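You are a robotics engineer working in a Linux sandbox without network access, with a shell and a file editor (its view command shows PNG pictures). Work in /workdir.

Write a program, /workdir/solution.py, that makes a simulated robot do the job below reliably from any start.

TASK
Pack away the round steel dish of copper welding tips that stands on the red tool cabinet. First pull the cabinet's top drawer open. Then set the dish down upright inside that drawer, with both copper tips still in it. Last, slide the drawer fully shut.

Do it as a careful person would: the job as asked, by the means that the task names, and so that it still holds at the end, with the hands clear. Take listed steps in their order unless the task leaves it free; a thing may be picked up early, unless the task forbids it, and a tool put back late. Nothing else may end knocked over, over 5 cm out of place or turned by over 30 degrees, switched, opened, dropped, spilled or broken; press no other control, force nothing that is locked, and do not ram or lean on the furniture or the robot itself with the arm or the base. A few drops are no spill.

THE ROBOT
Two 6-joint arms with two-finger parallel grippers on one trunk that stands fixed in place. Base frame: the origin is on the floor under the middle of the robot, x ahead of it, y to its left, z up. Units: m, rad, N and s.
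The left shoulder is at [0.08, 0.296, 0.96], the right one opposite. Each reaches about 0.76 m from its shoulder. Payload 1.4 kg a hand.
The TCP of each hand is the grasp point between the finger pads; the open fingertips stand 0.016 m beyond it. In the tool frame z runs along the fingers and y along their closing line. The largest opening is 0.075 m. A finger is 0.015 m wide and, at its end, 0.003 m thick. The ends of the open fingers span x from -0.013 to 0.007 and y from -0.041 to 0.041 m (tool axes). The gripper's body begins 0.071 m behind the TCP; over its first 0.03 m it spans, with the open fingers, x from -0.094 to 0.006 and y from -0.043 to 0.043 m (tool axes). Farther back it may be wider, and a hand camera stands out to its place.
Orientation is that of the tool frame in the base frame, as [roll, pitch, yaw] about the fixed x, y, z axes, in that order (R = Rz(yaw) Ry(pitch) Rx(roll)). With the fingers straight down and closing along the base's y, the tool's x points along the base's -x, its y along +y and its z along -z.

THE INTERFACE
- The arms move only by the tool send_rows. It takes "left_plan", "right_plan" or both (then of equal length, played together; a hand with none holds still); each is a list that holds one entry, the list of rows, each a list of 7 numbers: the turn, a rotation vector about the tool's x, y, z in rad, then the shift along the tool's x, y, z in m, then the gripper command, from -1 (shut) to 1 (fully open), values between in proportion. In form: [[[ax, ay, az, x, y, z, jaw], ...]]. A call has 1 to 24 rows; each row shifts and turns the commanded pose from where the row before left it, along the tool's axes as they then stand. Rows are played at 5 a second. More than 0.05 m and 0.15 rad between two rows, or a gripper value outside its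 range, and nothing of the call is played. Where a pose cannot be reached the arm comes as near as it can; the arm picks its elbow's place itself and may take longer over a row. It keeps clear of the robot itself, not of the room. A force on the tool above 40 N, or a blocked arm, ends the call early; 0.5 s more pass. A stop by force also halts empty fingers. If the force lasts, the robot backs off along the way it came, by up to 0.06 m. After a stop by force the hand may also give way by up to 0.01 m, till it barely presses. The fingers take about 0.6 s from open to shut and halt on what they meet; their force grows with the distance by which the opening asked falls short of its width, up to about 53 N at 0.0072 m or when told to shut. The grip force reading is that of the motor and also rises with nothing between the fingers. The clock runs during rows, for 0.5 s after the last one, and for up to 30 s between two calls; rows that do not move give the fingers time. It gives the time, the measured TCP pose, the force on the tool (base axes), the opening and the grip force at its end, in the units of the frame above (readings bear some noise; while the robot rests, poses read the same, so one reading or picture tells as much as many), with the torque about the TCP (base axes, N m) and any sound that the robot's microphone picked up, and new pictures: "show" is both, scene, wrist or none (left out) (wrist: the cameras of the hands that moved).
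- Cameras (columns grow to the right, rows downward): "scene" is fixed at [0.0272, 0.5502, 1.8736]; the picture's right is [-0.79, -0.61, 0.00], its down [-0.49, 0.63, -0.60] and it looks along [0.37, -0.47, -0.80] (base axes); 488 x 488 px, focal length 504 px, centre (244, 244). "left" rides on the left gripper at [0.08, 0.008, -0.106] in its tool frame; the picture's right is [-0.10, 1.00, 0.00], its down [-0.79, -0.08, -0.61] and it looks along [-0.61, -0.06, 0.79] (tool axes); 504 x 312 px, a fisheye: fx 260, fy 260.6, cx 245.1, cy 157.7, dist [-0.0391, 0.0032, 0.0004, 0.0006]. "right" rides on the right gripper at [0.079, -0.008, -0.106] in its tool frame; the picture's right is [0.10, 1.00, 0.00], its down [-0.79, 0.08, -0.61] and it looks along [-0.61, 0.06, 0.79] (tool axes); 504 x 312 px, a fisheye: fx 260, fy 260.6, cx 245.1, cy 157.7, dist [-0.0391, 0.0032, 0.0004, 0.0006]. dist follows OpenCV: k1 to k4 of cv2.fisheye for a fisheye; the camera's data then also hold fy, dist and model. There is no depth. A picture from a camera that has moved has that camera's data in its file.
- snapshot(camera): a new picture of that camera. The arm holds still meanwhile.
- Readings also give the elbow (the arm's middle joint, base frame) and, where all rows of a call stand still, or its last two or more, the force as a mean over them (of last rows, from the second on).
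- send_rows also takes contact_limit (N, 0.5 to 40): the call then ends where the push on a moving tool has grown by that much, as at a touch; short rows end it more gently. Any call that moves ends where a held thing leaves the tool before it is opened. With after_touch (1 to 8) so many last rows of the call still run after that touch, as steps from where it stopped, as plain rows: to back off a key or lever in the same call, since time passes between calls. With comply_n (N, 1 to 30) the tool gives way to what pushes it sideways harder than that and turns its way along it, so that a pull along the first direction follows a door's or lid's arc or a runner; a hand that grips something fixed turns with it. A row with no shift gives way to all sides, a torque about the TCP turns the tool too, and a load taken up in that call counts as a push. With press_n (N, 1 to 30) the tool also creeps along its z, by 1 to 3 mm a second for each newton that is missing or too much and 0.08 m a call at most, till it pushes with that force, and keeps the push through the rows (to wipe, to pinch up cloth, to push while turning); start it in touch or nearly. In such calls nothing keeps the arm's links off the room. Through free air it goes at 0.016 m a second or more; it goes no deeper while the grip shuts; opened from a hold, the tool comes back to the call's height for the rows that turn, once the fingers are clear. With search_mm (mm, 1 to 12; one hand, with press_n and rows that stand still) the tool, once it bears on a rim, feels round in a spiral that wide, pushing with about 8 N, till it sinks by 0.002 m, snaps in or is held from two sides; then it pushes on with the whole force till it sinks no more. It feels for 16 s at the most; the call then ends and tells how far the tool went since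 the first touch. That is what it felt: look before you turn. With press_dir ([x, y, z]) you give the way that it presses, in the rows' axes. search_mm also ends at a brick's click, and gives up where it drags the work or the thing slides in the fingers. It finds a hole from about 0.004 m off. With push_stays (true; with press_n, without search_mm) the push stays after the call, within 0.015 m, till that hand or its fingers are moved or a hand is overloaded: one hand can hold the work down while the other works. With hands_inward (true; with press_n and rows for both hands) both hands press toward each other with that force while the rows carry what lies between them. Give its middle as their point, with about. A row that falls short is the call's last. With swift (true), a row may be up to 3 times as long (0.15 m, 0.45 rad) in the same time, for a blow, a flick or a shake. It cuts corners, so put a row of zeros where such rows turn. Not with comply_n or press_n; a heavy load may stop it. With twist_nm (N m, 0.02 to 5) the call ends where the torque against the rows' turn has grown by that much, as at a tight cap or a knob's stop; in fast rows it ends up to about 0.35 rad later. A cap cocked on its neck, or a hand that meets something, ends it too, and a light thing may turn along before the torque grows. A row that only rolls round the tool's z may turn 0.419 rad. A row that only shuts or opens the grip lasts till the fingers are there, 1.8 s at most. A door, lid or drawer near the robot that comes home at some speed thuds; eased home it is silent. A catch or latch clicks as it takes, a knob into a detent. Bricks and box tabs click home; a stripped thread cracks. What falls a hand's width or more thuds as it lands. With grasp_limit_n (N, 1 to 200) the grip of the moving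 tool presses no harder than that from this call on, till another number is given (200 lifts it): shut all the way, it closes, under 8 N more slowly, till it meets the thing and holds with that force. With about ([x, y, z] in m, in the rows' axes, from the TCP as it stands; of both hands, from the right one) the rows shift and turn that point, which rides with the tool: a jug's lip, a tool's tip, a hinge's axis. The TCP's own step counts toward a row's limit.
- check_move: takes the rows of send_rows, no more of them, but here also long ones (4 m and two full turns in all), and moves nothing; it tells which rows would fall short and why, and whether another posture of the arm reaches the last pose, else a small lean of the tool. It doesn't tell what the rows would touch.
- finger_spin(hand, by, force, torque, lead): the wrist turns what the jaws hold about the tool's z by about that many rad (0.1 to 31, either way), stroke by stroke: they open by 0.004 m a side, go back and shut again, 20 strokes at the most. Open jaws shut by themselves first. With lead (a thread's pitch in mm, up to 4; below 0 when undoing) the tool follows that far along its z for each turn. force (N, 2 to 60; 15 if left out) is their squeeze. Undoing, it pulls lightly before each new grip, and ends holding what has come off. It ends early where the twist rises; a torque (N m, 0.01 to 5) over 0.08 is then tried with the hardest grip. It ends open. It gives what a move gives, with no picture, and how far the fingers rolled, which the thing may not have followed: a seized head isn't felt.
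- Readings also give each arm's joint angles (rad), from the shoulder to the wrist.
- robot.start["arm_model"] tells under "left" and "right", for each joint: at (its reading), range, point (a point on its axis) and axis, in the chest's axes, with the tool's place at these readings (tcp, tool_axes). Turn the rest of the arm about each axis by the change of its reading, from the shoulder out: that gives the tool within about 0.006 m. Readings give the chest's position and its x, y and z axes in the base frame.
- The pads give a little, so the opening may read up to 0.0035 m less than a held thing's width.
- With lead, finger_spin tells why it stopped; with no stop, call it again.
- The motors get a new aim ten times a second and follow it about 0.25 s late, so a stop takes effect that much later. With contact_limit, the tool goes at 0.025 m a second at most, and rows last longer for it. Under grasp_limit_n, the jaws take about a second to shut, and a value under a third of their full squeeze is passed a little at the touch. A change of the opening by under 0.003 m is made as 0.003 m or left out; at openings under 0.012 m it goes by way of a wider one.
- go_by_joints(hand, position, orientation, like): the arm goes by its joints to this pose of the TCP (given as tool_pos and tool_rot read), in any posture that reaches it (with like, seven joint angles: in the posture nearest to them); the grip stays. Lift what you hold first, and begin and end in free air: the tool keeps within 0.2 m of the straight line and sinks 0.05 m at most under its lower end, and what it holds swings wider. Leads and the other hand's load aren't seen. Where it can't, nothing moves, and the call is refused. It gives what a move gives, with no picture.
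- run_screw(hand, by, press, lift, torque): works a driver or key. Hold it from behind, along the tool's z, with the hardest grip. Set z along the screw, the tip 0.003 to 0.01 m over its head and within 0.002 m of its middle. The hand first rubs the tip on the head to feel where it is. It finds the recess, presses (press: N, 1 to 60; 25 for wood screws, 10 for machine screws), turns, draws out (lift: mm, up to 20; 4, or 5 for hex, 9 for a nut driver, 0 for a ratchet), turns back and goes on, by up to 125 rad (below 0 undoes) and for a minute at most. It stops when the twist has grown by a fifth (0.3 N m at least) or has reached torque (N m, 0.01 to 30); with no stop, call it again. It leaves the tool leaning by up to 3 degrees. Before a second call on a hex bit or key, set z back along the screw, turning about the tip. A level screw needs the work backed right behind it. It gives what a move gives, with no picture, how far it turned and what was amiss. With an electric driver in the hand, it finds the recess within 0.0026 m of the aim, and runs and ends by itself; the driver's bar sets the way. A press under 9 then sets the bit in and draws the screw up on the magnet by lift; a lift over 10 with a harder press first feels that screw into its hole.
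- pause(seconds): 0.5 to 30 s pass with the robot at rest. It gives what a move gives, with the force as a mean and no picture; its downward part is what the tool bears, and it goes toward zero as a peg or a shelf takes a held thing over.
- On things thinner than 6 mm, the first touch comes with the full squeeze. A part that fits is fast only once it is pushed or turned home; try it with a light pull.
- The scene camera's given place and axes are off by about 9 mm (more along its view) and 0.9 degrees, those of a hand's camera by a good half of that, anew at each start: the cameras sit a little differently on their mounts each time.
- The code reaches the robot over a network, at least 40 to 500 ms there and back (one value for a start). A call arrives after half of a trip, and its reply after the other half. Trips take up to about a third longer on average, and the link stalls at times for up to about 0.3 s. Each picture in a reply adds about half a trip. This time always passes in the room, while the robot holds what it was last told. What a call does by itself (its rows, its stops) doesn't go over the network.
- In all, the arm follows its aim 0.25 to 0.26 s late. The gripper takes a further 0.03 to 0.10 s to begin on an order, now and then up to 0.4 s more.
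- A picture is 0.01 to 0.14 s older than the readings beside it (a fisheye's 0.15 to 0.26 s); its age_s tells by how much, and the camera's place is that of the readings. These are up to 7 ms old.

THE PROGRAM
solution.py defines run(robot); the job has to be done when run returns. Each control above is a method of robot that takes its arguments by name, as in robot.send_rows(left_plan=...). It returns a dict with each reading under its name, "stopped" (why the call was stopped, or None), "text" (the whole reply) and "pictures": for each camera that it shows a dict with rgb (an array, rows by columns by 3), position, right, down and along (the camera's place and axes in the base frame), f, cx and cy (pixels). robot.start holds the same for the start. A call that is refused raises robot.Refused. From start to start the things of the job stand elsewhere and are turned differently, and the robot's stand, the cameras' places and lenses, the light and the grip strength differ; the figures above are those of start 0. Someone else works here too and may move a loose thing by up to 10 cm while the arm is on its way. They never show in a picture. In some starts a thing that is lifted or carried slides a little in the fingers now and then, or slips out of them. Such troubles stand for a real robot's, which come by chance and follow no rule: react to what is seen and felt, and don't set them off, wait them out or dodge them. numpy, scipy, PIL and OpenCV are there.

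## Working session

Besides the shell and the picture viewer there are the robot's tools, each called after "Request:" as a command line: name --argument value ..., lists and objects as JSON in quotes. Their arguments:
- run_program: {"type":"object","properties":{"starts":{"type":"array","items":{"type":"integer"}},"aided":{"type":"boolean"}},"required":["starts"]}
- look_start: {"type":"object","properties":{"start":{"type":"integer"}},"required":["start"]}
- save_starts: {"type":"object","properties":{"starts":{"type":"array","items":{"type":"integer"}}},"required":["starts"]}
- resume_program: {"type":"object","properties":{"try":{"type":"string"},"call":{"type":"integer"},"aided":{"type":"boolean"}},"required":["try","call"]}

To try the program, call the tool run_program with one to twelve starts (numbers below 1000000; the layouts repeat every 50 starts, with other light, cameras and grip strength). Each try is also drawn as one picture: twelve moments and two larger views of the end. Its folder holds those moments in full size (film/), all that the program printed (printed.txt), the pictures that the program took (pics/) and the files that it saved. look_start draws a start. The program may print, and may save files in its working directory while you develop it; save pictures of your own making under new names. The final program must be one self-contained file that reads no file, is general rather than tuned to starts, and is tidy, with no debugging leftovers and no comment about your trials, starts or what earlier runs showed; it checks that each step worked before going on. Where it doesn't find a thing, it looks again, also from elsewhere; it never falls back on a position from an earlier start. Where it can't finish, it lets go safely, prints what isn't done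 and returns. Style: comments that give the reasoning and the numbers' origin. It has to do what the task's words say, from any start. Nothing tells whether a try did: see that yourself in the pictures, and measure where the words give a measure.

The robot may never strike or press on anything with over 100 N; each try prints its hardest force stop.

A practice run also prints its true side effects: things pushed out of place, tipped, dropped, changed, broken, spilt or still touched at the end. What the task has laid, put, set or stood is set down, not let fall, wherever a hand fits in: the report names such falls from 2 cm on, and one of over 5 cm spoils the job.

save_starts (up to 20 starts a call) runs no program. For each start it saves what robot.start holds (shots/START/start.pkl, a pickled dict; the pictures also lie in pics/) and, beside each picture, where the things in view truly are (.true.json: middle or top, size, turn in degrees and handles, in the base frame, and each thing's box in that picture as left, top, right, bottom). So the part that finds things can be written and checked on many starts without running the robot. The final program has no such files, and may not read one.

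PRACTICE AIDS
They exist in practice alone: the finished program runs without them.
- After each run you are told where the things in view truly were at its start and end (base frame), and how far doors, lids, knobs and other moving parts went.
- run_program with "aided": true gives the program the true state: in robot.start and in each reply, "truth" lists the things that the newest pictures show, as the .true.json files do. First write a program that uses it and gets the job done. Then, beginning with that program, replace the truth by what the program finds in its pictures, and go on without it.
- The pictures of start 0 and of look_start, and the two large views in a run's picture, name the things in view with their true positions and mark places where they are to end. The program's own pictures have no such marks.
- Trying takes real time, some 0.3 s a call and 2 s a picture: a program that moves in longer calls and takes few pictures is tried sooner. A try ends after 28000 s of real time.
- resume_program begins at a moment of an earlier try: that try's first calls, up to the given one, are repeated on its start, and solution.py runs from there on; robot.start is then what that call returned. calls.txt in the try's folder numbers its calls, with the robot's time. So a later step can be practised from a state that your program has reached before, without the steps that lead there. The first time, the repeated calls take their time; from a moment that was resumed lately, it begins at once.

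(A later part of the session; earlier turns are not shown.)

```bash
cd /workdir && cat src/p1_base.py src/p3_arm.py
```

```text
"""Pack the steel dish of copper tips away in the top drawer of the red tool cabinet.

The scene camera finds the cabinet and the dish. One hand pinches the drawer's pull from above
and below and draws it out. The hand that reaches the dish best pinches its wall, carries it low
over the drawer and sets it down by feel; a dish at the edge of reach is first dragged nearer.
Once the dish is seen standing in the drawer with both tips, the drawer is eased shut.

The hands lie up to 2 cm and 6 degrees from where they are read, so before each fine move the
hand's own camera measures its pose against the cabinet's edges.

Places are given in the cabinet's frame: the origin is on the floor under the middle of the shut
top pull, u runs into the cabinet, v along its front to the left, z up. Units: m, rad, N.
"""
import collections
import itertools

import cv2
import numpy as np
from scipy.optimize import least_squares
from scipy.spatial.transform import Rotation

U, V, UP = np.eye(3)

# The cabinet's build, measured by fitting boxes to its edges in pictures from many sides.
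FRONT, BACK, HALF_WIDTH = 0.033, 0.490, 0.339
MAT_Z, LIP_Z, LIP_WIDTH = 0.960, 0.966, 0.0077
PULL_FRONT, PULL_HALF_LENGTH = -0.002, 0.290
PULL_BOTTOM, PULL_TOP = 0.9005, 0.9237
PULL_Z = (PULL_BOTTOM + PULL_TOP) / 2
DRAWER_PITCH = 0.0935                       # from one pull to the next
PANEL_BACK, PANEL_HALF_WIDTH = 0.050, 0.315  # the drawer's red front panel
PANEL_BOTTOM, PANEL_TOP = 0.835, 0.926
DRAWER_FLOOR, DRAWER_HALF_WIDTH = 0.852, 0.300
SLOT_TOP = 0.930                            # upper edge of the hole that the drawer runs in
BLOCK_HEIGHT = 0.030                        # the cork sanding block that shares the mat

# The dish, measured the same way; heights count from the underside of its foot.
RIM_RADIUS, RIM_Z = 0.0735, 0.0405
BOWL_RADIUS, BOWL_Z = 0.060, 0.014
FOOT_RADIUS = 0.042
WALL_FLARE = np.radians(18)
TIP_RADIUS = 0.004
CLEAR_OF_LIP = FRONT + LIP_WIDTH + FOOT_RADIUS      # the least u at which it stands flat on the mat

FULL_OPENING = 0.075


class Trouble(Exception):
    """A step cannot be finished; the message says why."""


def unit(vector):
    vector = np.asarray(vector, float)
    return vector / np.maximum(np.linalg.norm(vector, axis=-1, keepdims=True), 1e-12)


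def turn(rotation_vector):
    vectors = np.array(rotation_vector, float)
    return Rotation.from_rotvec(vectors.reshape(-1, 3)).as_matrix().reshape(vectors.shape + (3,))


def turn_of(rotation):
    return Rotation.from_matrix(np.array(rotation)).as_rotvec()


def pose(rotation=np.eye(3), position=np.zeros(3)):
    """4x4 poses; like the helpers below it also takes whole stacks of them."""
    result = np.zeros(np.broadcast_shapes(np.shape(rotation)[:-2], np.shape(position)[:-1]) + (4, 4))
    result[..., :3, :3], result[..., :3, 3], result[..., 3, 3] = rotation, position, 1
    return result


def inverse(frame):
    back = np.swapaxes(frame[..., :3, :3], -1, -2)
    return pose(back, -(back @ frame[..., :3, 3:])[..., 0])


def shifted(frame, offset):
    return pose(position=offset) @ frame


def backed_off(tool, gap):
    """The tool drawn back along its fingers."""
    return tool @ pose(position=[0, 0, -gap])


def distance(first, second):
    return np.linalg.norm((first - second)[:3, 3])


def tilt(frame):
    return np.arccos(min(frame[2, 2], 1))


def transform(frame, points):
    return np.asarray(points) @ np.swapaxes(frame[..., :3, :3], -1, -2) + frame[..., None, :3, 3]


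def nudged(frame, change, pivot):
    """The frame turned about the pivot by change[:3], then shifted by change[3:]."""
    rotation = turn(change[..., :3])
    return pose(rotation, pivot - rotation @ pivot + change[..., 3:]) @ frame


def combinations(*choices):
    """Every combination of the choices, as one flat array for each."""
    return [grid.ravel() for grid in np.meshgrid(*choices, indexing="ij")]


def ramp(value, low, high):
    return np.clip((value - low) / (high - low), 0, 1)


def ring(radius, height, count):
    """Points on a level circle, and the circle's direction at each."""
    angle = np.linspace(0, 2 * np.pi, count, endpoint=False)
    outward = np.c_[np.cos(angle), np.sin(angle), 0 * angle]
    return outward * radius + UP * height, np.cross(UP, outward)


def box(u, v, z):
    """An upright box as its lowest and highest corner."""
    return np.sort([u, v, z], axis=1).T


# The robot's cross beam and mast in the base frame, measured in the scene camera's pictures.
BEAM = box((-0.16, 0.16), (-0.43, 0.43), (0, 0.85))
MAST = box((-0.12, 0.03), (-0.05, 0.05), (0, 2))

DISH_BOX = box((-RIM_RADIUS, RIM_RADIUS), (-RIM_RADIUS, RIM_RADIUS), (0, RIM_Z))


# ---------------------------------------------------------------------------------------------
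# Moving an arm
# ---------------------------------------------------------------------------------------------

# Link sizes and joint ranges, from robot.start["arm_model"]. The six joints are counted as: swing,
# shoulder, elbow (0 = stretched), wrist pitch, wrist yaw (0 = straight) and roll.
SHOULDER_OFFSET, UPPER_ARM, FOREARM, WRIST_LINK = 0.020, 0.264, 0.2522, 0.074
FOREARM_CRANK = 0.2402
WRIST_IN_TOOL = np.array([-0.044, 0, -0.1665])
JOINT_LOW = np.array([-2.58, -1.535, 0, -1.535, -1.535, -2.059])
JOINT_HIGH = np.array([2.58, 2.059, 2.814, 1.535, 1.535, 2.059])


def slack(joints):
    """About how far (m) the tool could be off this posture before a joint meets its limit."""
    elbow = joints[..., 2]
    to_stretched = np.sign(elbow) * (UPPER_ARM + FOREARM) * (1 - np.cos(elbow / 2))
    to_limit = np.minimum(joints - JOINT_LOW, JOINT_HIGH - joints).min(-1)
    return np.minimum(to_stretched, 0.1 * to_limit)


def straight_path(start, end, count):
    """Poses in `count` equal steps from the start to the end, or to each of a stack of ends."""
    share = np.linspace(0, 1, count + 1)
    twist = np.multiply.outer(share, turn_of(start[:3, :3].T @ end[..., :3, :3]))
    return pose(start[:3, :3] @ turn(twist), start[:3, 3] + np.multiply.outer(share, (end - start)[..., :3, 3]))


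def gripper_balls(opening):
    """Balls (x, y, z, radius in tool axes) that cover fingers, gripper body, motor and camera."""
    balls = [[-0.044, 0, -0.130, 0.036], [0.040, 0, -0.125, 0.010], [0.086, 0, -0.113, 0.020]]
    for side in (-1, 1):
        balls += [[x, side * (opening / 2 + y), z, radius] for x, y, z, radius in (
            (-0.003, 0.001, 0.010, 0.006), (-0.008, 0.002, -0.012, 0.009), (-0.010, 0.008, -0.045, 0.017),
            (-0.042, 0.004, -0.046, 0.012))]
        balls += [[x, side * 0.030, -0.086, 0.022] for x in (-0.014, -0.074)]
    return np.array(balls)


class Arm:
    """One arm with its camera. Poses are true ones in the cabinet's frame, as far as known."""

    def __init__(self, robot, side):
        self.robot, self.side = robot, side
        self.cabinet = pose()           # the base frame stands in till the cabinet is found
        joint_points = np.array(robot.start["arm_model"][side]["point"]) + robot.start["chest position"]
        self.foot = np.r_[joint_points[0, :2], joint_points[1, 2]]
        self.jaw = 1.0
        self.error = np.zeros(6)        # turn and shift from the read pose to the true one
        self.take(robot.start)
        view = View(robot.start["pictures"][side])
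        self.given_mount = inverse(self.read) @ view.pose
        self.finger_edges = []
        self.learn_mount(view)

    def take(self, reply):
        self.reply = reply
        rotation = Rotation.from_euler("xyz", reply[f"{self.side}_tool_rot"]).as_matrix()
        self.read = inverse(self.cabinet) @ pose(rotation, reply[f"{self.side}_tool_pos"])
        self.force = np.array(reply[f"{self.side}_contact_force"]) @ self.cabinet[:3, :3]
        self.opening = reply[f"{self.side}_width"]

    def work_at(self, cabinet):
        self.cabinet = cabinet
        self.take(self.reply)

    @property
    def tool(self):
        return nudged(self.read, self.error, self.read[:3, 3])

    def joints(self, tool):
        """Closed-form inverse kinematics, elbow up. Out of reach shows as a negative elbow."""
        read = self.cabinet @ pose(turn(-self.error[:3]) @ tool[..., :3, :3], tool[..., :3, 3] - self.error[3:])
        x, z = read[..., :3, 0], read[..., :3, 2]
        wrist = read[..., :3, 3] + read[..., :3, :3] @ WRIST_IN_TOOL - self.foot
        out = unit(wrist * [1, 1, 0])
        link = (np.arctan2((z * out).sum(-1), z[..., 2]) + 0.6) % (2 * np.pi) - 0.6    # from straight up
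        far = (wrist * out).sum(-1) - SHOULDER_OFFSET - WRIST_LINK * np.sin(link)
        high = wrist[..., 2] - WRIST_LINK * np.cos(link)
        cosine = (far ** 2 + high ** 2 - UPPER_ARM ** 2 - FOREARM ** 2) / (2 * UPPER_ARM * FOREARM)
        elbow = np.arccos(np.clip(cosine, -1, 1)) - np.arccosh(np.maximum(cosine, 1))
        shoulder = np.arctan2(far, high) - np.arctan2(FOREARM * np.sin(elbow), UPPER_ARM + FOREARM * np.cos(elbow))
        unrolled_x = np.cos(link)[..., None] * out - np.sin(link)[..., None] * UP
        return np.stack([np.arctan2(out[..., 1], out[..., 0]), shoulder, elbow,
                         link - shoulder - elbow - FOREARM_CRANK,
                         np.arcsin(np.clip((z * np.cross(UP, out)).sum(-1), -1, 1)),
                         np.arctan2((x * np.cross(z, unrolled_x)).sum(-1), (x * unrolled_x).sum(-1))], -1)

    def skeleton(self, joints):
        """For a stack of postures: the tool poses, and centres and radii of balls on the links."""
        swing, shoulder, elbow, pitch, yaw, roll = joints.T[..., None]
        out = (np.cos(swing) * U + np.sin(swing) * V) @ self.cabinet[:3, :3]

        def leaning(angle):
            return np.sin(angle) * out + np.cos(angle) * UP

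        link = shoulder + elbow + pitch + FOREARM_CRANK
        start = self.shoulder + SHOULDER_OFFSET * out
        bend = start + UPPER_ARM * leaning(shoulder)
        end = bend + FOREARM * leaning(shoulder + elbow)
        wrist = end + WRIST_LINK * leaning(link)
        unrolled_x = leaning(link + np.pi / 2)
        z = np.cos(yaw) * leaning(link) + np.sin(yaw) * np.cross(UP, out)
        x = np.cos(roll) * unrolled_x + np.sin(roll) * np.cross(z, unrolled_x)
        rotation = np.stack([x, np.cross(z, x), z], -1)
        tool = pose(turn(self.error[:3]) @ rotation, wrist - rotation @ WRIST_IN_TOOL + self.error[3:])
        centres = [(start + bend) / 2, bend, (2 * bend + end) / 3, (bend + 2 * end) / 3, end, wrist,
                   wrist - 0.06 * unrolled_x]
        return tool, np.stack(centres, 1), np.array([0.045, 0.06, 0.06, 0.05, 0.042, 0.04, 0.04])

    @property
    def shoulder(self):
        return transform(inverse(self.cabinet), [self.foot])[0]

    def balls(self, joints, opening):
        tool, centres, radii = self.skeleton(joints)
        gripper = gripper_balls(opening)
        return np.concatenate([centres, transform(tool, gripper[:, :3])], 1), np.r_[radii, gripper[:, 3]]

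    def play(self, path, **options):
        """Make the steps between the path's poses. False if the robot cut them short."""
        steps = inverse(path[:-1]) @ path[1:]
        moves = np.c_[turn_of(steps[:, :3, :3]), steps[:, :3, 3], np.full(len(steps), self.jaw)]
        # The robot shifts along the axes that it reads, not along the true ones.
        read_axes = turn(-self.error[:3]) @ path[:-1, :3, :3]
        moves[:, 3:6] = (np.diff(path[:, :3, 3], axis=0)[:, None] @ read_axes)[:, 0]
        for first in range(0, len(moves), 24):
            self.take(self.robot.send_rows(**{f"{self.side}_plan": [moves[first:first + 24].tolist()]}, **options))
            if self.reply["stopped"] or "out of reach" in self.reply["text"]:
                return False
        return True

    def wait(self, rows=1, **options):
        return self.play(np.array([self.tool] * (rows + 1)), **options)

    def set_opening(self, opening, **options):
        self.jaw = float(np.clip(2 * opening / FULL_OPENING - 1, -1, 1))
        return self.wait(**options)

    def line(self, target, step=0.015, **options):
        """Go straight to the target, by at most `step` a row (5 rows a second)."""
        move = inverse(self.tool) @ target
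        length = max(np.linalg.norm(move[:3, 3]), 0.25 * np.linalg.norm(turn_of(move[:3, :3])))
        return self.play(straight_path(self.tool, target, int(length / step) + 1), **options)

    def settle(self, target, tolerance, step=0.015):
        """Joint friction leaves the tool up to 2 cm short: send what is missing till it is there."""
        for _ in range(6):
            if distance(self.tool, target) < tolerance or np.linalg.norm(self.force) > 22:      # beyond friction
                break
            self.line(target, step)
            if self.reply["stopped"]:
                break
        return distance(self.tool, target) < 2 * tolerance

    def lift(self, height):
        """Rise by the shoulder joint alone, which needs no spare reach and drags nothing along."""
        for sag in (0.02, 0, 0, 0):     # the arm gives by 2 to 4 cm before a load leaves the ground
            missing = height - self.tool[2, 3]
            if missing > 0.005:
                joints = self.joints(self.tool)
                joints[1] -= (missing + sag) / np.linalg.norm(self.tool[:3, 3] - self.shoulder)
                self.line(self.skeleton(joints[None])[0][0], 0.01)

    def swing(self, postures):
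        """Go through the postures joint by joint, at up to 0.035 m and 0.13 rad a row."""
        postures = [self.joints(self.tool), *postures]
        fine = self.skeleton(np.vstack([np.linspace(a, b, 300) for a, b in zip(postures, postures[1:])]))[0]
        steps = inverse(fine[:-1]) @ fine[1:]
        rows = np.r_[0, np.cumsum(np.maximum(np.linalg.norm(steps[:, :3, 3], axis=1) / 0.035,
                                             np.linalg.norm(turn_of(steps[:, :3, :3]), axis=1) / 0.12))]
        return self.play(fine[np.searchsorted(rows, np.linspace(0, rows[-1], int(rows[-1]) + 2))])

    def learn_mount(self, view):
        """The fingers stay put in the picture while the background changes, so pictures add up."""
        self.finger_edges.append(view.edge_directions())
        self.mount = fit_camera_mount(view, np.mean(self.finger_edges, axis=0), self.given_mount)

    def snapshot(self):
        """A picture from this hand, posed in the cabinet's frame and with the gripper left out."""
        self.wait()         # the picture is up to 0.26 s old: the arm must have been still that long
        view = View(self.robot.snapshot(camera=self.side)["pictures"][self.side])
        if self.opening > FULL_OPENING - 0.001:
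            self.learn_mount(view)
        view.pose = self.tool @ self.mount
        hide_gripper(view, self.tool, self.opening)
        return view

    def locate(self, view, opened):
        """Correct the hand's pose by the cabinet's edges in its picture. False if too few show."""
        if fit_to_cabinet(view, opened, self.tool[:3, 3], np.r_[[0.04] * 3, [0.012] * 3], [40, 25, 12, 6, 3]) < 30:
            view.pose = self.tool @ self.mount
            return False
        self.believe(view)
        return True

    def believe(self, view):
        tool = view.pose @ inverse(self.mount)
        self.error = np.r_[turn_of(tool[:3, :3] @ self.read[:3, :3].T), (tool - self.read)[:3, 3]]


# ---------------------------------------------------------------------------------------------
# Planning
# ---------------------------------------------------------------------------------------------

def box_distance(points, boxes):
    """Distance from each point to the nearest box; negative inside."""
    beyond = np.maximum(boxes[:, 0] - points[..., None, :], points[..., None, :] - boxes[:, 1])
    return (np.linalg.norm(np.maximum(beyond, 0), axis=-1) + np.minimum(beyond.max(-1), 0)).min(-1)


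class Room:
    """What the arms have to keep clear of."""

    def __init__(self, cabinet, arms):
        self.cabinet, self.arms = cabinet, arms
        self.opened = 0.0
        self.loose = {}         # boxes round the loose things, by name

    def boxes(self, opened, without):
        width = (-PANEL_HALF_WIDTH, PANEL_HALF_WIDTH)
        out = (FRONT - opened, FRONT)
        boxes = [box((FRONT, BACK), (-0.42, 0.42), (0, MAT_Z)),     # with room for its side handle
                 box((FRONT, FRONT + LIP_WIDTH), (-HALF_WIDTH, HALF_WIDTH), (0, LIP_Z)),
                 box((PULL_FRONT, FRONT), width, (0, PULL_TOP - DRAWER_PITCH)),
                 box(out, width, (PANEL_BOTTOM, DRAWER_FLOOR)),
                 box((FRONT, PANEL_BACK), width, (PANEL_BOTTOM, PANEL_TOP)) - opened * U]
        for side in (-1, 1):
            boxes += [box(out, (side * DRAWER_HALF_WIDTH, side * PANEL_HALF_WIDTH), (PANEL_BOTTOM, PANEL_TOP)),
                      box((-0.02, 1), (side * 0.47, side * 2), (0, 2))]     # other furniture stands alongside
        named = {"pull": box((PULL_FRONT, FRONT), width, (PULL_BOTTOM, PULL_TOP)) - opened * U, **self.loose}
        return np.array(boxes + [outline for name, outline in named.items() if name != without])

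    def gaps(self, arm, joints, opening=FULL_OPENING, opened=None, without=None):
        """For each posture and each ball of the arm, the distance to the nearest other thing."""
        centres, radii = arm.balls(joints, opening)
        gap = np.minimum(box_distance(centres, self.boxes(self.opened if opened is None else opened, without)),
                         box_distance(transform(self.cabinet, centres), np.array([BEAM, MAST])))
        for other in self.arms:
            if other is not arm:
                others, other_radii = other.balls(other.joints(other.tool)[None], FULL_OPENING)
                apart = np.linalg.norm(centres[:, :, None] - others[0], axis=-1) - other_radii
                gap = np.minimum(gap, apart.min(-1) - 0.02)     # either pose may be off
        return gap - radii

    def strain(self, arm, tools, ease=0.025, **setting):
        """How poor each tool pose is: 0 if `ease` within reach and 4 cm clear of everything, and
        infinite if out of reach or in contact."""
        joints = arm.joints(tools)
        spare = slack(joints)
        cost = np.where(spare > 0.004, 4 * (1 - ramp(spare, 0, ease)) ** 2, np.inf)
        reached = np.isfinite(cost)
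        if reached.any():
            gaps = self.gaps(arm, joints[reached], **setting)
            cost[reached] += np.where(gaps.min(1) > 0, ((1 - ramp(gaps, 0, 0.04)) ** 3).sum(1), np.inf)
        return cost

    def way(self, arm, target):
        """Postures for the shortest way to the target that keeps 4 cm from everything, or as much
        as its two ends leave: directly or by one other posture."""
        start, end = arm.joints(arm.tool), arm.joints(target)
        random = np.random.default_rng(0)
        detours = random.normal(size=(400, 6)) * random.uniform(0, 0.6, (400, 1))
        direct = start + (end - start) * random.uniform(size=(400, 1))
        vias = np.clip(direct + detours, JOINT_LOW + 0.15, JOINT_HIGH - 0.15)
        vias[0] = (start + end) / 2
        ways = np.concatenate([np.linspace(start, vias, 16), np.linspace(vias, end, 16)])
        gaps = np.array([self.gaps(arm, postures).min(1) for postures in ways])
        length = np.linalg.norm(vias - start, axis=1) + np.linalg.norm(end - vias, axis=1)
        best = np.argmin(length * (1 + 5 * (np.maximum(1 - gaps / 0.04, 0) ** 2).mean(0))
                         - 100 * np.minimum(gaps.min(0), 0.04))
        if gaps[:, best].min() < min(0.01, gaps[0, 0], gaps[-1, 0]) - 0.003:
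            raise Trouble(f"the {arm.side} arm has no free way")
        return [vias[best], end]

    def travel(self, arm, target):
        """Move an empty hand. A way that grazes a joint's limit is cut short and planned anew."""
        start = arm.joints(arm.tool)
        for _ in range(3):
            if arm.swing(self.way(arm, target)):
                return
            if arm.reply["stopped"]:
                arm.swing([(arm.joints(arm.tool) + start) / 2])     # rather than stay leaning on it
                raise Trouble(f"the {arm.side} arm met something on its way")
        if distance(arm.tool, target) > 0.03:
            raise Trouble(f"the {arm.side} arm does not get where it is sent")

    def free_travel(self):
        """How far the drawer can come out before its front meets the robot's own beam."""
        pulls = np.arange(0, 0.375, 0.002)
        front = level_grid(FRONT - pulls, np.linspace(-PANEL_HALF_WIDTH, PANEL_HALF_WIDTH, 64), PANEL_BOTTOM)
        blocked = box_distance(transform(self.cabinet, front), BEAM[None]).min(1) < 0
        return pulls[blocked.argmax()] if blocked.any() else pulls[-1]


def axes_from(fingers, closing):
    closing = unit(closing - fingers * (fingers * closing).sum(-1, keepdims=True))
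    return np.stack([np.cross(closing, fingers), closing, fingers], -1)


def wall_grips(azimuth, slant, roll, lean):
    """Tool poses, in the dish's frame, that pinch its wall at that azimuth. `slant` swings the
    fingers along the wall, `lean` lays them flatter than the wall, `roll` picks the camera's side."""
    outward = np.c_[np.cos(azimuth), np.sin(azimuth), 0 * azimuth]
    flare, slant = (WALL_FLARE + lean)[:, None], slant[:, None]
    down = -np.sin(flare) * outward - np.cos(flare) * UP
    normal = np.cos(flare) * outward - np.sin(flare) * UP
    along = np.cross(UP, outward)
    fingers = np.cos(slant) * down + np.sin(slant) * along
    # The pads' middle lies 8 mm beside the TCP; it goes square to the wall, or shutting would twist the dish.
    # The fingertips end just over the copper tips' height; a leaning pinch rides up as it shuts.
    position = 0.068 * outward + 0.008 * roll[:, None] * along + (0.035 - 0.005 * lean[:, None]) * UP
    return pose(axes_from(fingers, roll[:, None] * normal), position)


def hovering(tool):
    """From a pose on the dish's wall to one where even wide open fingers are clear over its rim."""
    return shifted(backed_off(tool, 0.06), 0.07 * (1 + tool[..., 2, 2, None]) * UP + 0.012 * UP)
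```

```bash
cd /workdir && cat src/p4_job.py
```

```text
# ---------------------------------------------------------------------------------------------
# The job
# ---------------------------------------------------------------------------------------------

LEAST_TRAVEL = 0.185        # of the drawer: its panel, the dish and 1 cm before and behind that
TRAVEL_RANGE = 0.21, 0.27   # the same with 2 to 5 cm
TRAVEL_DOUBT = 0.025        # in where the drawer meets the robot's beam
PULL_GRIP_DEPTH = 0.004     # of the TCP; leaves the fingertips 13 mm short of the drawer's front
PINCH_OPENING = 0.028       # round the dish's wall: wider, and the lower fingertip meets the lip
CARRY_Z = MAT_Z + BLOCK_HEIGHT + 0.003      # of the dish's foot: just over the lip and the block
LEAST_SUPPORT = 0.29        # the dish's edges score 0.33 to 0.7, other things' up to 0.28

# Where to look for the dish: with the scene camera (None), then with a hand at the mat and the drawer.
VIEWPOINTS = [None, [0.17, 0, MAT_Z], [0.17, 0.15, MAT_Z], [0.17, -0.15, MAT_Z], [-0.08, 0, DRAWER_FLOOR]]
# Shoulder, elbow, wrist pitch and yaw for a hand about 0.3 m from its shoulder, 0.1 and 0.17 m over the mat.
FOLDED, LOOKING_OUT = (-0.3, 1.65, 0.8, 0), (-0.2, 1.15, 1.42, 0)

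# `approach` and `grip` are the tool's poses on the dish before and after the fingers shut; in the
# first they lie flatter than the wall by `lean`. `drag` is None, or the shift that is to bring the
# dish nearer instead of carrying it.
Pinch = collections.namedtuple("Pinch", "arm approach lean grip drag")


def holds_pull(arm):
    return 0.018 < arm.opening < 0.033      # it is 0.023 high, more if taken askew


def empty(arm):
    return arm.opening < 0.0012


def holds_dish(arm):
    return not empty(arm) and arm.opening < 0.014       # 0.002 on its bare wall, 0.007 over its rolled rim


class Job:
    def __init__(self, robot):
        self.robot = robot
        self.arms = [Arm(robot, side) for side in ("left", "right")]
        self.scene_pose = View(robot.start["pictures"]["scene"]).pose
        self.room = None
        self.puller = None      # the arm that holds the drawer's pull
        self.dish = None        # its pose where it was last seen standing
        self.tips_seen = 0      # in the dish, in that same picture
        self.grip = None        # the pose, in the dish's frame, of the hand that holds it
        self.taken_at = None    # that hand's pose when it took the dish
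        self.set_down = False   # whether that hand has stood it in the drawer
        self.drags_left = 3     # after so many the dish is taken from wherever it stands
        self.shut_reading = 0   # what seen_opening makes of the shut drawer
        self.viewpoints = itertools.cycle(VIEWPOINTS)

    # --- looking ---

    def scene(self):
        view = View(self.robot.snapshot(camera="scene")["pictures"]["scene"])
        view.pose = self.scene_pose
        return view

    def views_of_room(self):
        """The scene camera's view, then those of the hands, raised and panned towards the middle:
        outward stands furniture that is not yet known."""
        yield View(self.robot.start["pictures"]["scene"])
        for pan, arm in itertools.product((0, 0.35, 0.7), self.arms):
            swings = arm.joints(arm.tool)[0], -pan * np.sign(arm.foot[1])
            arm.swing([[swing, *LOOKING_OUT, 0] for swing in swings])
            yield self.scene()
            yield arm.snapshot()

    def survey(self):
        for view in self.views_of_room():
            cabinet = find_cabinet(view)
            if cabinet is not None:
                break
        else:
            raise Trouble("the red tool cabinet is nowhere to be seen")
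        if view.fisheye is None:
            # The camera's own error shifts the beam in the picture, and the nearer cabinet by 0.8 of that.
            cabinet = shifted(cabinet, -0.8 * beam_offset(view, cabinet) * U)
            self.scene_pose = view.pose
        else:
            self.scene_pose = inverse(cabinet) @ self.scene_pose
            view = self.scene()
        for arm in self.arms:
            arm.work_at(cabinet)
        self.room = Room(cabinet, self.arms)
        self.shut_reading = seen_opening(view)
        self.spot_things(view)

    def spot_things(self, view, looseness=0.2):
        """Search the mat and the open drawer for the block and the standing dish. `looseness`
        scales how far the view's own tilt and height may be off."""
        block = find_block(view)
        if block is not None:
            self.room.loose["block"] = block
        floors = [standing_poses((CLEAR_OF_LIP - 0.012, BACK - 0.05), (-0.29, 0.29), MAT_Z), propped_poses()]
        if self.room.opened > 0.1:
            floors.append(standing_poses((PANEL_BACK + 0.06 - self.room.opened, FRONT), (-0.24, 0.24), DRAWER_FLOOR))
        doubt = [0.02 * looseness, 0.02 * looseness, 0.001, 0.004, 0.004, 0.003 * looseness]
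        dish, support = max((fit_dish(view, seek_dish(view, poses), doubt) for poses in floors), key=lambda fit: fit[1])
        if dish[2, 3] > PANEL_TOP and dish[0, 3] < CLEAR_OF_LIP:
            dish, support = fit_swung_dish(view, dish, dish[:3, 3] + FOOT_RADIUS * U)
        else:
            dish = pose(position=dish[:3, 3])
            if view.fisheye is not None:        # one corner of the cabinet leaves a hand's height in doubt
                ranged, ranged_support = range_dish(view, dish)
                if ranged_support > max(support, LEAST_SUPPORT) + 0.04:
                    view.pose, support = shifted(view.pose, (dish - ranged)[:3, 3]), ranged_support
        self.tips_seen = 0
        if support > LEAST_SUPPORT:
            self.dish = dish
            self.room.loose["dish"] = DISH_BOX + dish[:3, 3]
        else:
            self.dish = None        # it may be anywhere, so the hands keep over the whole mat
            self.room.loose["dish"] = box((FRONT, BACK), (-HALF_WIDTH, HALF_WIDTH), (MAT_Z, MAT_Z + RIM_Z))

    def look(self, arm):
        view = arm.snapshot()
        self.spot_things(view, 1 if arm.locate(view, self.room.opened) else 3)
        if self.dish is not None:
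            arm.believe(view)
            self.tips_seen = count_tips(view, self.dish)

    def look_at(self, point, side):
        """Point a hand at the point from 0.16 m, which puts it in the clear part of its camera's
        picture. It looks down aslant from about that side: from straight above, steel glares."""
        zenith, azimuth, roll = (np.radians(angles)[:, None] for angles in combinations(
            range(20, 66, 15), range(0, 360, 15), range(0, 360, 30)))
        axes = turn(azimuth * UP) @ turn((np.pi - zenith) * V) @ turn(roll * UP)
        tools = backed_off(pose(axes, point), 0.16)
        costs = []
        for arm in self.arms:
            to_camera = unit((tools @ arm.mount)[:, :3, 3] - point)
            costs.append(self.room.strain(arm, tools) + 5 * (arm is self.puller)
                         + 60 * (to_camera[:, 2] - 0.72) ** 2 - 3 * to_camera @ side)
        if np.isfinite(np.min(costs)):
            arm, best = np.unravel_index(np.argmin(costs), np.shape(costs))
            self.move(self.arms[arm], tools[best])
            self.look(self.arms[arm])

    def find_dish(self):
        """Take the viewpoints in turn, so that one that misleads is not asked twice running."""
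        for point in itertools.islice(self.viewpoints, 6):
            if point is None:
                self.park()
                self.spot_things(self.scene())
            else:
                self.look_at(point, -U)
            if self.dish is not None:
                return
        raise Trouble("the dish is nowhere to be seen standing upright")

    # --- getting about ---

    def move(self, arm, target):
        if arm is self.puller:
            self.leave_pull()
        arm.jaw = 1
        self.room.travel(arm, target)

    def park(self):
        """Fold the free arms up over their shoulders, out of the drawer's way and the scene camera's."""
        watched = level_grid(np.linspace(-0.2, 0.25, 5), np.linspace(-0.2, 0.2, 5), MAT_Z).reshape(-1, 3)
        eye = self.scene_pose[:3, 3]
        for arm in self.arms:
            if arm is self.puller:
                continue
            now = arm.joints(arm.tool)
            postures = np.array([[swing, *FOLDED, np.clip(now[5], -1.7, 1.7)] for swing in np.linspace(-1.5, 1.5, 31)])
            centres, radii = arm.balls(postures, FULL_OPENING)
            off_sight = np.linalg.norm(np.cross(centres[:, :, None] - eye, unit(watched - eye)), axis=-1)
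            hidden = (off_sight < radii[:, None]).any(1).mean(1)
            tools = arm.skeleton(postures)[0]
            cost = np.minimum(self.room.strain(arm, tools), 100) + 10 * hidden + 0.3 * np.abs(postures[:, 0] - now[0])
            self.move(arm, tools[cost.argmin()])

    # --- the drawer ---

    def plan_pull(self, goal):
        """The arm and the level grip on the pull with which the whole stroke goes most easily."""
        v, yaw, dip, roll = combinations(np.linspace(-0.24, 0.24, 17), np.radians(np.arange(-30, 31, 10)),
                                         np.radians([0, 8]), [-1, 1])
        fingers = np.c_[np.cos(dip) * np.cos(yaw), np.cos(dip) * np.sin(yaw), -np.sin(dip)]
        grips = pose(axes_from(fingers, roll[:, None] * UP), PULL_GRIP_DEPTH * U + v[:, None] * V + PULL_Z * UP)
        costs = []
        for arm in self.arms:
            cost = 3 * yaw ** 2 + 2 * dip + 4 * v ** 2
            for opened, back in itertools.product(np.linspace(self.room.opened, goal, 3), (0, 0.05)):
                tools = backed_off(shifted(grips, -opened * U), back)
                cost = cost + self.room.strain(arm, tools, opened=opened, without="pull")
            costs.append(cost)
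        if not np.isfinite(np.min(costs)):
            raise Trouble("neither hand reaches the drawer's pull over its stroke")
        arm, best = np.unravel_index(np.argmin(costs), np.shape(costs))
        return self.arms[arm], shifted(grips[best], -self.room.opened * U)

    def take_pull(self, goal):
        arm, grip = self.plan_pull(goal)
        self.move(arm, backed_off(grip, 0.075 if self.room.opened < 0.1 else 0.05))
        for _ in range(3):
            if arm.locate(arm.snapshot(), self.room.opened):
                arm.settle(backed_off(grip, 0.04), 0.006)
                arm.locate(arm.snapshot(), self.room.opened)
                arm.settle(grip, 0.004, step=0.005)
                arm.set_opening(0)
                if holds_pull(arm):
                    self.puller = arm
                    return
                arm.set_opening(FULL_OPENING)
            arm.line(backed_off(grip, 0.05))
        raise Trouble("the fingers do not get hold of the drawer's pull")

    def leave_pull(self):
        arm, self.puller = self.puller, None
        arm.set_opening(FULL_OPENING)
        arm.settle(backed_off(arm.tool, 0.05), 0.008)

    def slide_drawer(self, goal, step, **options):
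        arm = self.puller
        shut_at = arm.tool[0, 3] + self.room.opened
        arm.line(shifted(arm.tool, (self.room.opened - goal) * U), step, **options)
        self.room.opened = shut_at - arm.tool[0, 3]

    def share_error(self, arm):
        """Two thirds of what a hand first finds itself off by is the scene camera's error in
        placing the cabinet, which would mislead the other hand alike."""
        shift = arm.error[3:] * [1, 1, 0] * 2 / 3
        arm.error[3:] -= shift
        self.room.cabinet = self.room.cabinet @ pose(position=-shift)
        for each in self.arms:
            each.work_at(self.room.cabinet)

    def travel_goal(self):
        free = self.room.free_travel()
        if free < LEAST_TRAVEL - TRAVEL_DOUBT:
            raise Trouble(f"the robot's own beam lets the drawer out by {free:.2f} m only, too little for the dish")
        return np.clip(free - TRAVEL_DOUBT, *TRAVEL_RANGE)

    def open_drawer(self):
        self.survey()
        self.park()
        for attempt in range(3):
            self.take_pull(self.travel_goal())
            if attempt == 0:
                self.share_error(self.puller)
            goal = self.travel_goal()
            self.slide_drawer(min(goal, self.room.free_travel() - TRAVEL_DOUBT) - 0.02, 0.01)
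            self.slide_drawer(goal, 0.003, contact_limit=15)
            if not holds_pull(self.puller):
                self.room.opened = seen_opening(self.scene()) - self.shut_reading
                self.leave_pull()
            if self.room.opened > LEAST_TRAVEL:
                return
            if self.puller:
                self.leave_pull()
        raise Trouble("the drawer does not come out far enough")

    def shut_drawer(self):
        for _ in range(3):
            self.park()
            if self.puller is None:
                self.take_pull(0)
            if self.room.opened > 0.02:
                self.slide_drawer(0.015, 0.01)
            self.slide_drawer(-0.015, 0.0015, contact_limit=15)
            clicked = "click" in self.puller.reply["text"]
            self.leave_pull()
            self.park()
            self.room.opened = seen_opening(self.scene()) - self.shut_reading
            if self.room.opened < (0.008 if clicked else 0.003):
                return
        raise Trouble("the drawer does not go home")

    # --- the dish ---

    def plan_set_down(self, arm, grip, lifted):
        """The cost and the dish pose of the easiest place in the drawer, coming from that tool pose."""
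        v, yaw = combinations(np.linspace(-0.16, 0.16, 9), np.radians(np.arange(0, 360, 10)))
        middle = (PANEL_BACK - self.room.opened + FRONT) / 2
        dishes = pose(turn(yaw[:, None] * UP), middle * U + v[:, None] * V + DRAWER_FLOOR * UP)
        tools = dishes @ grip
        above = shifted(tools, (CARRY_Z - DRAWER_FLOOR) * UP)
        on_the_way = arm.joints(straight_path(lifted, above, 6))
        cost = (2 * self.room.strain(arm, tools, opening=0.02, without="dish")
                + self.room.strain(arm, backed_off(tools, 0.04), opening=0.02, without="dish")
                + self.room.strain(arm, above, opening=0, without="dish")
                + 10 * ((1 - ramp(slack(on_the_way[1:]), -0.02, 0.012)) ** 2).sum(0)
                + 0.3 * ((on_the_way[-1] - on_the_way[0])[:, 4:] ** 2).sum(1) + 3 * v ** 2)
        return cost.min(), dishes[cost.argmin()]

    def plan_drag(self, arm):
        """A short shift along the mat, clear of the lip and the block, that brings the dish nearer
        to the arm; None if there is no room for one."""
        start = self.dish[:3, 3]
        us, vs = np.arange(CLEAR_OF_LIP + 0.012, 0.3, 0.01), np.arange(-0.24, 0.245, 0.005)
        ends = level_grid(us, vs, start[2]).reshape(-1, 3)
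        length = np.linalg.norm(ends - start, axis=1)
        gain = np.linalg.norm(start - arm.shoulder) - np.linalg.norm(ends - arm.shoulder, axis=1) - 3 * length ** 2
        if "block" in self.room.loose:
            gaps = box_distance(np.linspace(start, ends, 10), self.room.loose["block"][None])
            gain[gaps.min(0) < np.minimum(RIM_RADIUS + 0.025, gaps[0])] = 0
        else:
            gain[length > 0.05] = 0
        return ends[gain.argmax()] - start if gain.max() > 0.02 else None

    def plan_pick(self, arms, ease):
        """The pinch that serves best, or None if the dish is out of reach.

        Slant and lean both add reach. Slant weakens the hold. Lean tilts the dish once the fingers
        are shut, and from 15 degrees on the tips slide about: then it is better dragged nearer first."""
        azimuth, slant, roll, lean = combinations(np.radians(np.arange(0, 360, 7.5)), np.radians(np.arange(-36, 37, 6)),
                                                  [-1, 1], np.radians(np.arange(0, 46, 3)))
        grips = wall_grips(azimuth, slant, roll, 0 * lean)
        plans = []
        for arm, dragging in itertools.product(arms, (False, True)):
            drag = self.plan_drag(arm) if dragging and self.drags_left else None
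            if dragging and drag is None:
                continue
            # A drag holds best with the bowl's lower corner on the outer pad, which takes 6 mm more depth.
            approaches = backed_off(wall_grips(azimuth, slant, roll, lean), -0.006 * dragging)
            tools = self.dish @ approaches
            looking_down = unit((backed_off(approaches, 0.035) @ arm.mount)[:, :3, 3] - RIM_Z * UP)[:, 2]
            cost = (self.room.strain(arm, tools, ease, opening=PINCH_OPENING, without="dish")
                    + 6 * slant ** 2 + (2.7 + 2 * lean ** 2 if dragging else 5 * lean + 40 * lean ** 2)
                    + 3 * (1 - ramp(looking_down, 0.15, 0.35)) + (arm is self.puller)
                    + 0.1 * np.abs(arm.joints(tools) - arm.joints(arm.tool))[:, 4:].sum(1))
            possible = np.isfinite(cost)
            cost[possible] += self.room.strain(arm, hovering(tools[possible]), ease, without="dish") / 2
            if dragging:
                ends = shifted(tools[possible], drag + 0.01 * UP)
                cost[possible] += self.room.strain(arm, ends, ease, opening=0.02, without="dish") / 2
            for side in (-1, 1):
                for best in np.argsort(np.where(roll == side, cost, np.inf))[:3 if dragging else 12]:
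                    lifted = shifted(tools[best], (CARRY_Z - MAT_Z) * UP)
                    plans.append((cost[best] + self.plan_set_down(arm, grips[best], lifted)[0],
                                  Pinch(arm, approaches[best], lean[best], grips[best], drag)))
        total, pinch = min(plans, key=lambda plan: plan[0])
        return pinch if np.isfinite(total) else None

    def dish_stays(self, arm, allowed):
        expected = self.dish
        self.look(arm)
        return self.dish is not None and distance(self.dish, expected) < allowed

    def close_in(self, pinch, ease):
        """Bring the open fingers astride the dish's wall, looking anew at each stage. Gives the
        pinch as it has turned out, or None if the dish has been moved meanwhile or is missed."""
        arm = pinch.arm
        self.move(arm, hovering(self.dish @ pinch.approach))
        # Only after this look is the hand's true reach known.
        pinch = self.plan_pick([arm], ease) if self.dish_stays(arm, 0.05) else None
        if pinch is None:
            return None
        self.move(arm, hovering(self.dish @ pinch.approach))
        for gap, tolerance in ((0.035, 0.005), (0, 0.003)):
            if not self.dish_stays(arm, 0.02):
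                return None
            arm.set_opening(PINCH_OPENING)
            if not arm.settle(backed_off(self.dish @ pinch.approach, gap), tolerance, step=0.008):
                return None
        return pinch

    def drag_dish(self, pinch):
        """Halt the fingers as soon as both bear on the wall. The dish then wedges between them by
        its own weight and comes along level, just over the mat."""
        arm = pinch.arm
        # The wall, 31 mm high, lies askew between the fingers. The dish gives way at 2 N, so the touch
        # may go unfelt: the opening asked for is only just under that width.
        arm.set_opening(0.029 * pinch.lean, grasp_limit_n=2)
        # Asked a hair wider, the fingers stay put; a hair narrower may be made as a 3 mm snap.
        arm.set_opening(arm.opening + 0.0005, grasp_limit_n=200)
        # Lifted, the dish droops by about 5 degrees in the soft pads: the hand leans by that meanwhile.
        start, height = arm.tool, arm.tool[2, 3]
        lean = np.radians(5) * unit(np.cross(UP, (start - self.dish)[:3, 3]))
        leaning = pose(turn(lean) @ start[:3, :3], start[:3, 3])
        arm.line(leaning, 0.005)
        arm.lift(height + 0.01)
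        arm.settle(shifted(leaning, pinch.drag + 0.01 * UP), 0.008, step=0.008)
        arm.line(pose(turn(-lean) @ arm.tool[:3, :3], [*arm.tool[:2, 3], height - 0.005]), 0.005)
        self.touch_down(arm, height)
        self.drags_left -= 1

    def take_dish(self, pinch):
        arm, self.grip = pinch.arm, pinch.grip
        arm.set_opening(0, grasp_limit_n=7.9)       # under 8 N the fingers close too slowly to jolt the tips
        arm.set_opening(0, grasp_limit_n=46)
        self.taken_at = arm.tool
        return holds_dish(arm)

    def watch_grip(self, arm):
        """Measure anew how the hand sits on the dish and where the hand is. False if no dish
        is felt and seen in it."""
        if not holds_dish(arm):
            return False
        view = arm.snapshot()
        dish, support = fit_swung_dish(view, arm.tool @ inverse(self.grip), arm.tool[:3, 3])
        if support < LEAST_SUPPORT:
            return False
        self.grip = inverse(dish) @ arm.tool
        view.hide(transform(dish, ring(RIM_RADIUS, RIM_Z, 24)[0]), 4)
        arm.locate(view, self.room.opened)
        return True

    def hold_dish_at(self, arm, place):
        """Bring the dish there, once more if it slides askew in the fingers. False if that fails."""
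        for _ in range(3):
            arm.line(place @ self.grip)
            arrived = holds_dish(arm) and arm.settle(place @ self.grip, 0.008)
            if not self.watch_grip(arm):
                return False
            if arrived and tilt(arm.tool @ inverse(self.grip)) < np.radians(5):
                break
        return arrived

    def carry_dish(self, arm):
        """Lift the dish, carry it low and level, and stand it in the drawer. False if that fails."""
        arm.lift(CARRY_Z + self.grip[2, 3])
        if not self.watch_grip(arm) or self.grip[2, 3] > RIM_Z + 0.01:      # only 6 mm of finger on the wall
            return False
        cost, place = self.plan_set_down(arm, self.grip, arm.tool)
        stops = (shifted(place, height * UP) for height in (CARRY_Z - DRAWER_FLOOR, 0.08, 0.02))
        if not (np.isfinite(cost) and all(self.hold_dish_at(arm, stop) for stop in stops)):
            return False
        self.touch_down(arm, (place @ self.grip)[2, 3])
        return True

    def put_dish_back(self, arm):
        if holds_dish(arm):
            arm.lift(CARRY_Z + self.grip[2, 3])
            arm.settle(shifted(self.taken_at, 0.02 * UP), 0.008)
            if distance(arm.tool, self.taken_at) > 0.06:
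                raise Trouble("the hand keeps hold of the dish, as it gets to no place to stand it on")
            self.touch_down(arm, self.taken_at[2, 3])

    @staticmethod
    def touch_down(arm, height):
        """Sink in small steps till the hand is just under that height or the dish holds it up."""
        aim = arm.tool[2, 3]
        while arm.tool[2, 3] > height - 0.003 and arm.tool[2, 3] - aim < 0.025 and arm.force[2] < 10 and not empty(arm):
            step = max((arm.tool[2, 3] - height) / 2, 0.004)
            arm.line(shifted(arm.tool, -step * UP), 0.005)
            aim -= step

    @staticmethod
    def leave_dish(arm):
        arm.set_opening(PINCH_OPENING)
        arm.settle(hovering(arm.tool), 0.012)
        arm.set_opening(FULL_OPENING, grasp_limit_n=200)

    def stow_dish(self):
        for attempt in range(8):
            if self.dish is None or attempt == 0:
                self.find_dish()
            if self.dish[2, 3] < PANEL_TOP:
                self.check_tips()
                return
            ease = 0.012 + 0.005 * attempt      # a miss may have been for want of reach
            pinch = self.plan_pick(self.arms, ease)
            if pinch is None:
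                self.dish = None                # something else may have been taken for it
                continue
            arm, pinch = pinch.arm, self.close_in(pinch, ease)
            if pinch and pinch.drag is not None:
                self.drag_dish(pinch)
            elif pinch and self.take_dish(pinch):
                self.set_down = self.carry_dish(arm)
                if not self.set_down:
                    self.put_dish_back(arm)
            if arm.jaw < 1:
                self.leave_dish(arm)
                self.look(arm)
        raise Trouble("the dish stands out of reach or keeps getting away")

    def check_tips(self):
        """Glare or the near wall can hide a tip, so look from other sides before giving it up."""
        place = self.dish[:3, 3]
        for side in (U, -V, V):
            if self.tips_seen < 2:
                self.look_at(place, side)
        if self.tips_seen < 2:
            raise Trouble("fewer than two copper tips show in the dish")

    def let_go(self):
        """Leave everything standing safely, with the hands clear."""
        for arm in self.arms:
            if arm is self.puller:
                self.leave_pull()
            elif arm.jaw < 1:
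                self.put_dish_back(arm)
                self.leave_dish(arm)


def run(robot):
    job = Job(robot)
    steps = [("pull the top drawer open", job.open_drawer),
             ("set the dish down in it with both tips", job.stow_dish),
             ("slide the drawer shut", job.shut_drawer)]
    for number, (_, step) in enumerate(steps):
        try:
            step()
        except (Trouble, robot.Refused) as trouble:
            print(f"Not done: {'; '.join(name for name, _ in steps[number:])} ({trouble}).")
            try:
                job.let_go()
            except (Trouble, robot.Refused) as further:
                print(f"The hands are not clear: {further}.")
            return
    if job.set_down:
        print("Done: the dish stands in the shut top drawer with both tips in it.")
    else:
        print("Not done: set the dish down. It slipped from the fingers and fell into the drawer, "
              "where it stands upright with both tips in it; the drawer is shut.")
```

```bash
cd /workdir && cat pk.sh lg.sh mk.sh ed.py; sh pk.sh 069
```

```text
python3 sm.py $1 | grep -v tilts | sed 's/held([^)]\+)//g; s/LOCFAIL#[0-9]*//g; s/tips#[0-9:]*//g; s/  */ /g; s/held thing left the tool[^ ]* the commanded p[a-z]*/LEFT/g' | cut -c1-${2:-150} | awk '/PICK/{n++; if(n%2==1 && length($0)<70) next} /==/{n=0} {print}' | grep -v '^ so[-0-9.]* *$' | sed 's/PICK //' | tr -d '\n' | sed 's/== /\n/g'; echo
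# sh lg.sh run from_t to_t : compact log
awk -v a=$2 -v b=$3 '/^   \./{t=substr($3,2)+0} t>=a&&t<=b' runs/$1*/log.txt | grep -v 'support 0.[01]\|support 0.2[0-7]' | sed 's/mount.*//; s/  */ /g; s/stopped in row [0-9]* ([a-z]* hand)://' | cut -c1-${4:-120}
cd /workdir; python3 - "$1" <<'P'
import sys
s='\n\n\n'.join(open('src/'+f).read().strip('\n') for f in ('p1_base.py','p2_vision.py','p3_arm.py','p4_job.py'))+'\n'
open('solution.py','w').write(s if sys.argv[1]=='final' else s+open('src/p9_debug.py').read())
P
python3 -c "import solution"
def sub(f,a,b):
    f={1:'src/p1_base.py',2:'src/p2_vision.py',3:'src/p3_arm.py',4:'src/p4_job.py',9:'src/p9_debug.py'}[f]
    s=open(f).read();assert s.count(a)==1,(f,a,s.count(a));open(f,'w').write(s.replace(a,b))
def between(f,a,b,new):
    "replace from the start of a up to (not including) b"
    f={1:'src/p1_base.py',2:'src/p2_vision.py',3:'src/p3_arm.py',4:'src/p4_job.py',9:'src/p9_debug.py'}[f]
    s=open(f).read();assert s.count(a)==1,(f,a,s.count(a));i=s.index(a);j=s.index(b,i+1) if b else len(s);open(f,'w').write(s[:i]+new+s[j:])

069_start512 67 calls left az149 flare24 slant14.7 roll1 so-0.004 Done
069_start513 94 calls left az113 flare54 slant-5.8 roll-1 DRAG[-83 108] l t69[arm was blocked; the commanded pose is now l t69[LEFT  left az91 flare24 slant-14.7 roll-1 so-0.002 Done
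069_start516 70 calls left az121 flare18 slant-2.1 roll-1 so-0.000 Done
069_start515 69 calls left az157 flare24 slant26.6 roll1 so-0.001 Done
069_start520 66 calls left az149 flare21 slant20.3 roll1 so-0.002 Done
069_start518 63 calls left az134 flare21 slant2.4 roll1 so-0.001 Done
069_start523 135 calls left az119 flare36 slant-2.1 roll1 DRAG[-16 139] l t56[LEFT  left az127 flare36 slant4.2 roll1 DRAG[-18 137] l t107[LEFT  left az112 flare18 slant-9.9 roll1 so-0.000 Done
069_start514 137 calls left az121 flare45 slant1.3 roll-1 DRAG[-15 50] l t75[LEFT l t76[LEFT  left az120 flare42 slant-4.8 roll-1 DRAG[-15 33] l t132[LEFT sup#14:0.31  left az143 flare30 slant26.5 roll-1 so-0.002 Done
069_start519 103 calls left az127 flare42 slant4.8 roll1 DRAG[-15 141] l t68[LEFT  left az149 flare18 slant14 roll1 so0.004 Done
069_start517 104 calls left az113 flare48 slant1.1 roll-1 DRAG[-17 90]  left az164 flare24 slant32.5 roll1 so0.008 Done
069_start521 66 calls so-0.003 sup#3:0.31  left az106 flare21 slant-8.4 roll-1 so-0.003 Done
069_start522 62 calls so-0.004 sup#3:0.27 sup#6:0.28  left az119 flare18 slant-9.9 roll1 so-0.004 Done
```

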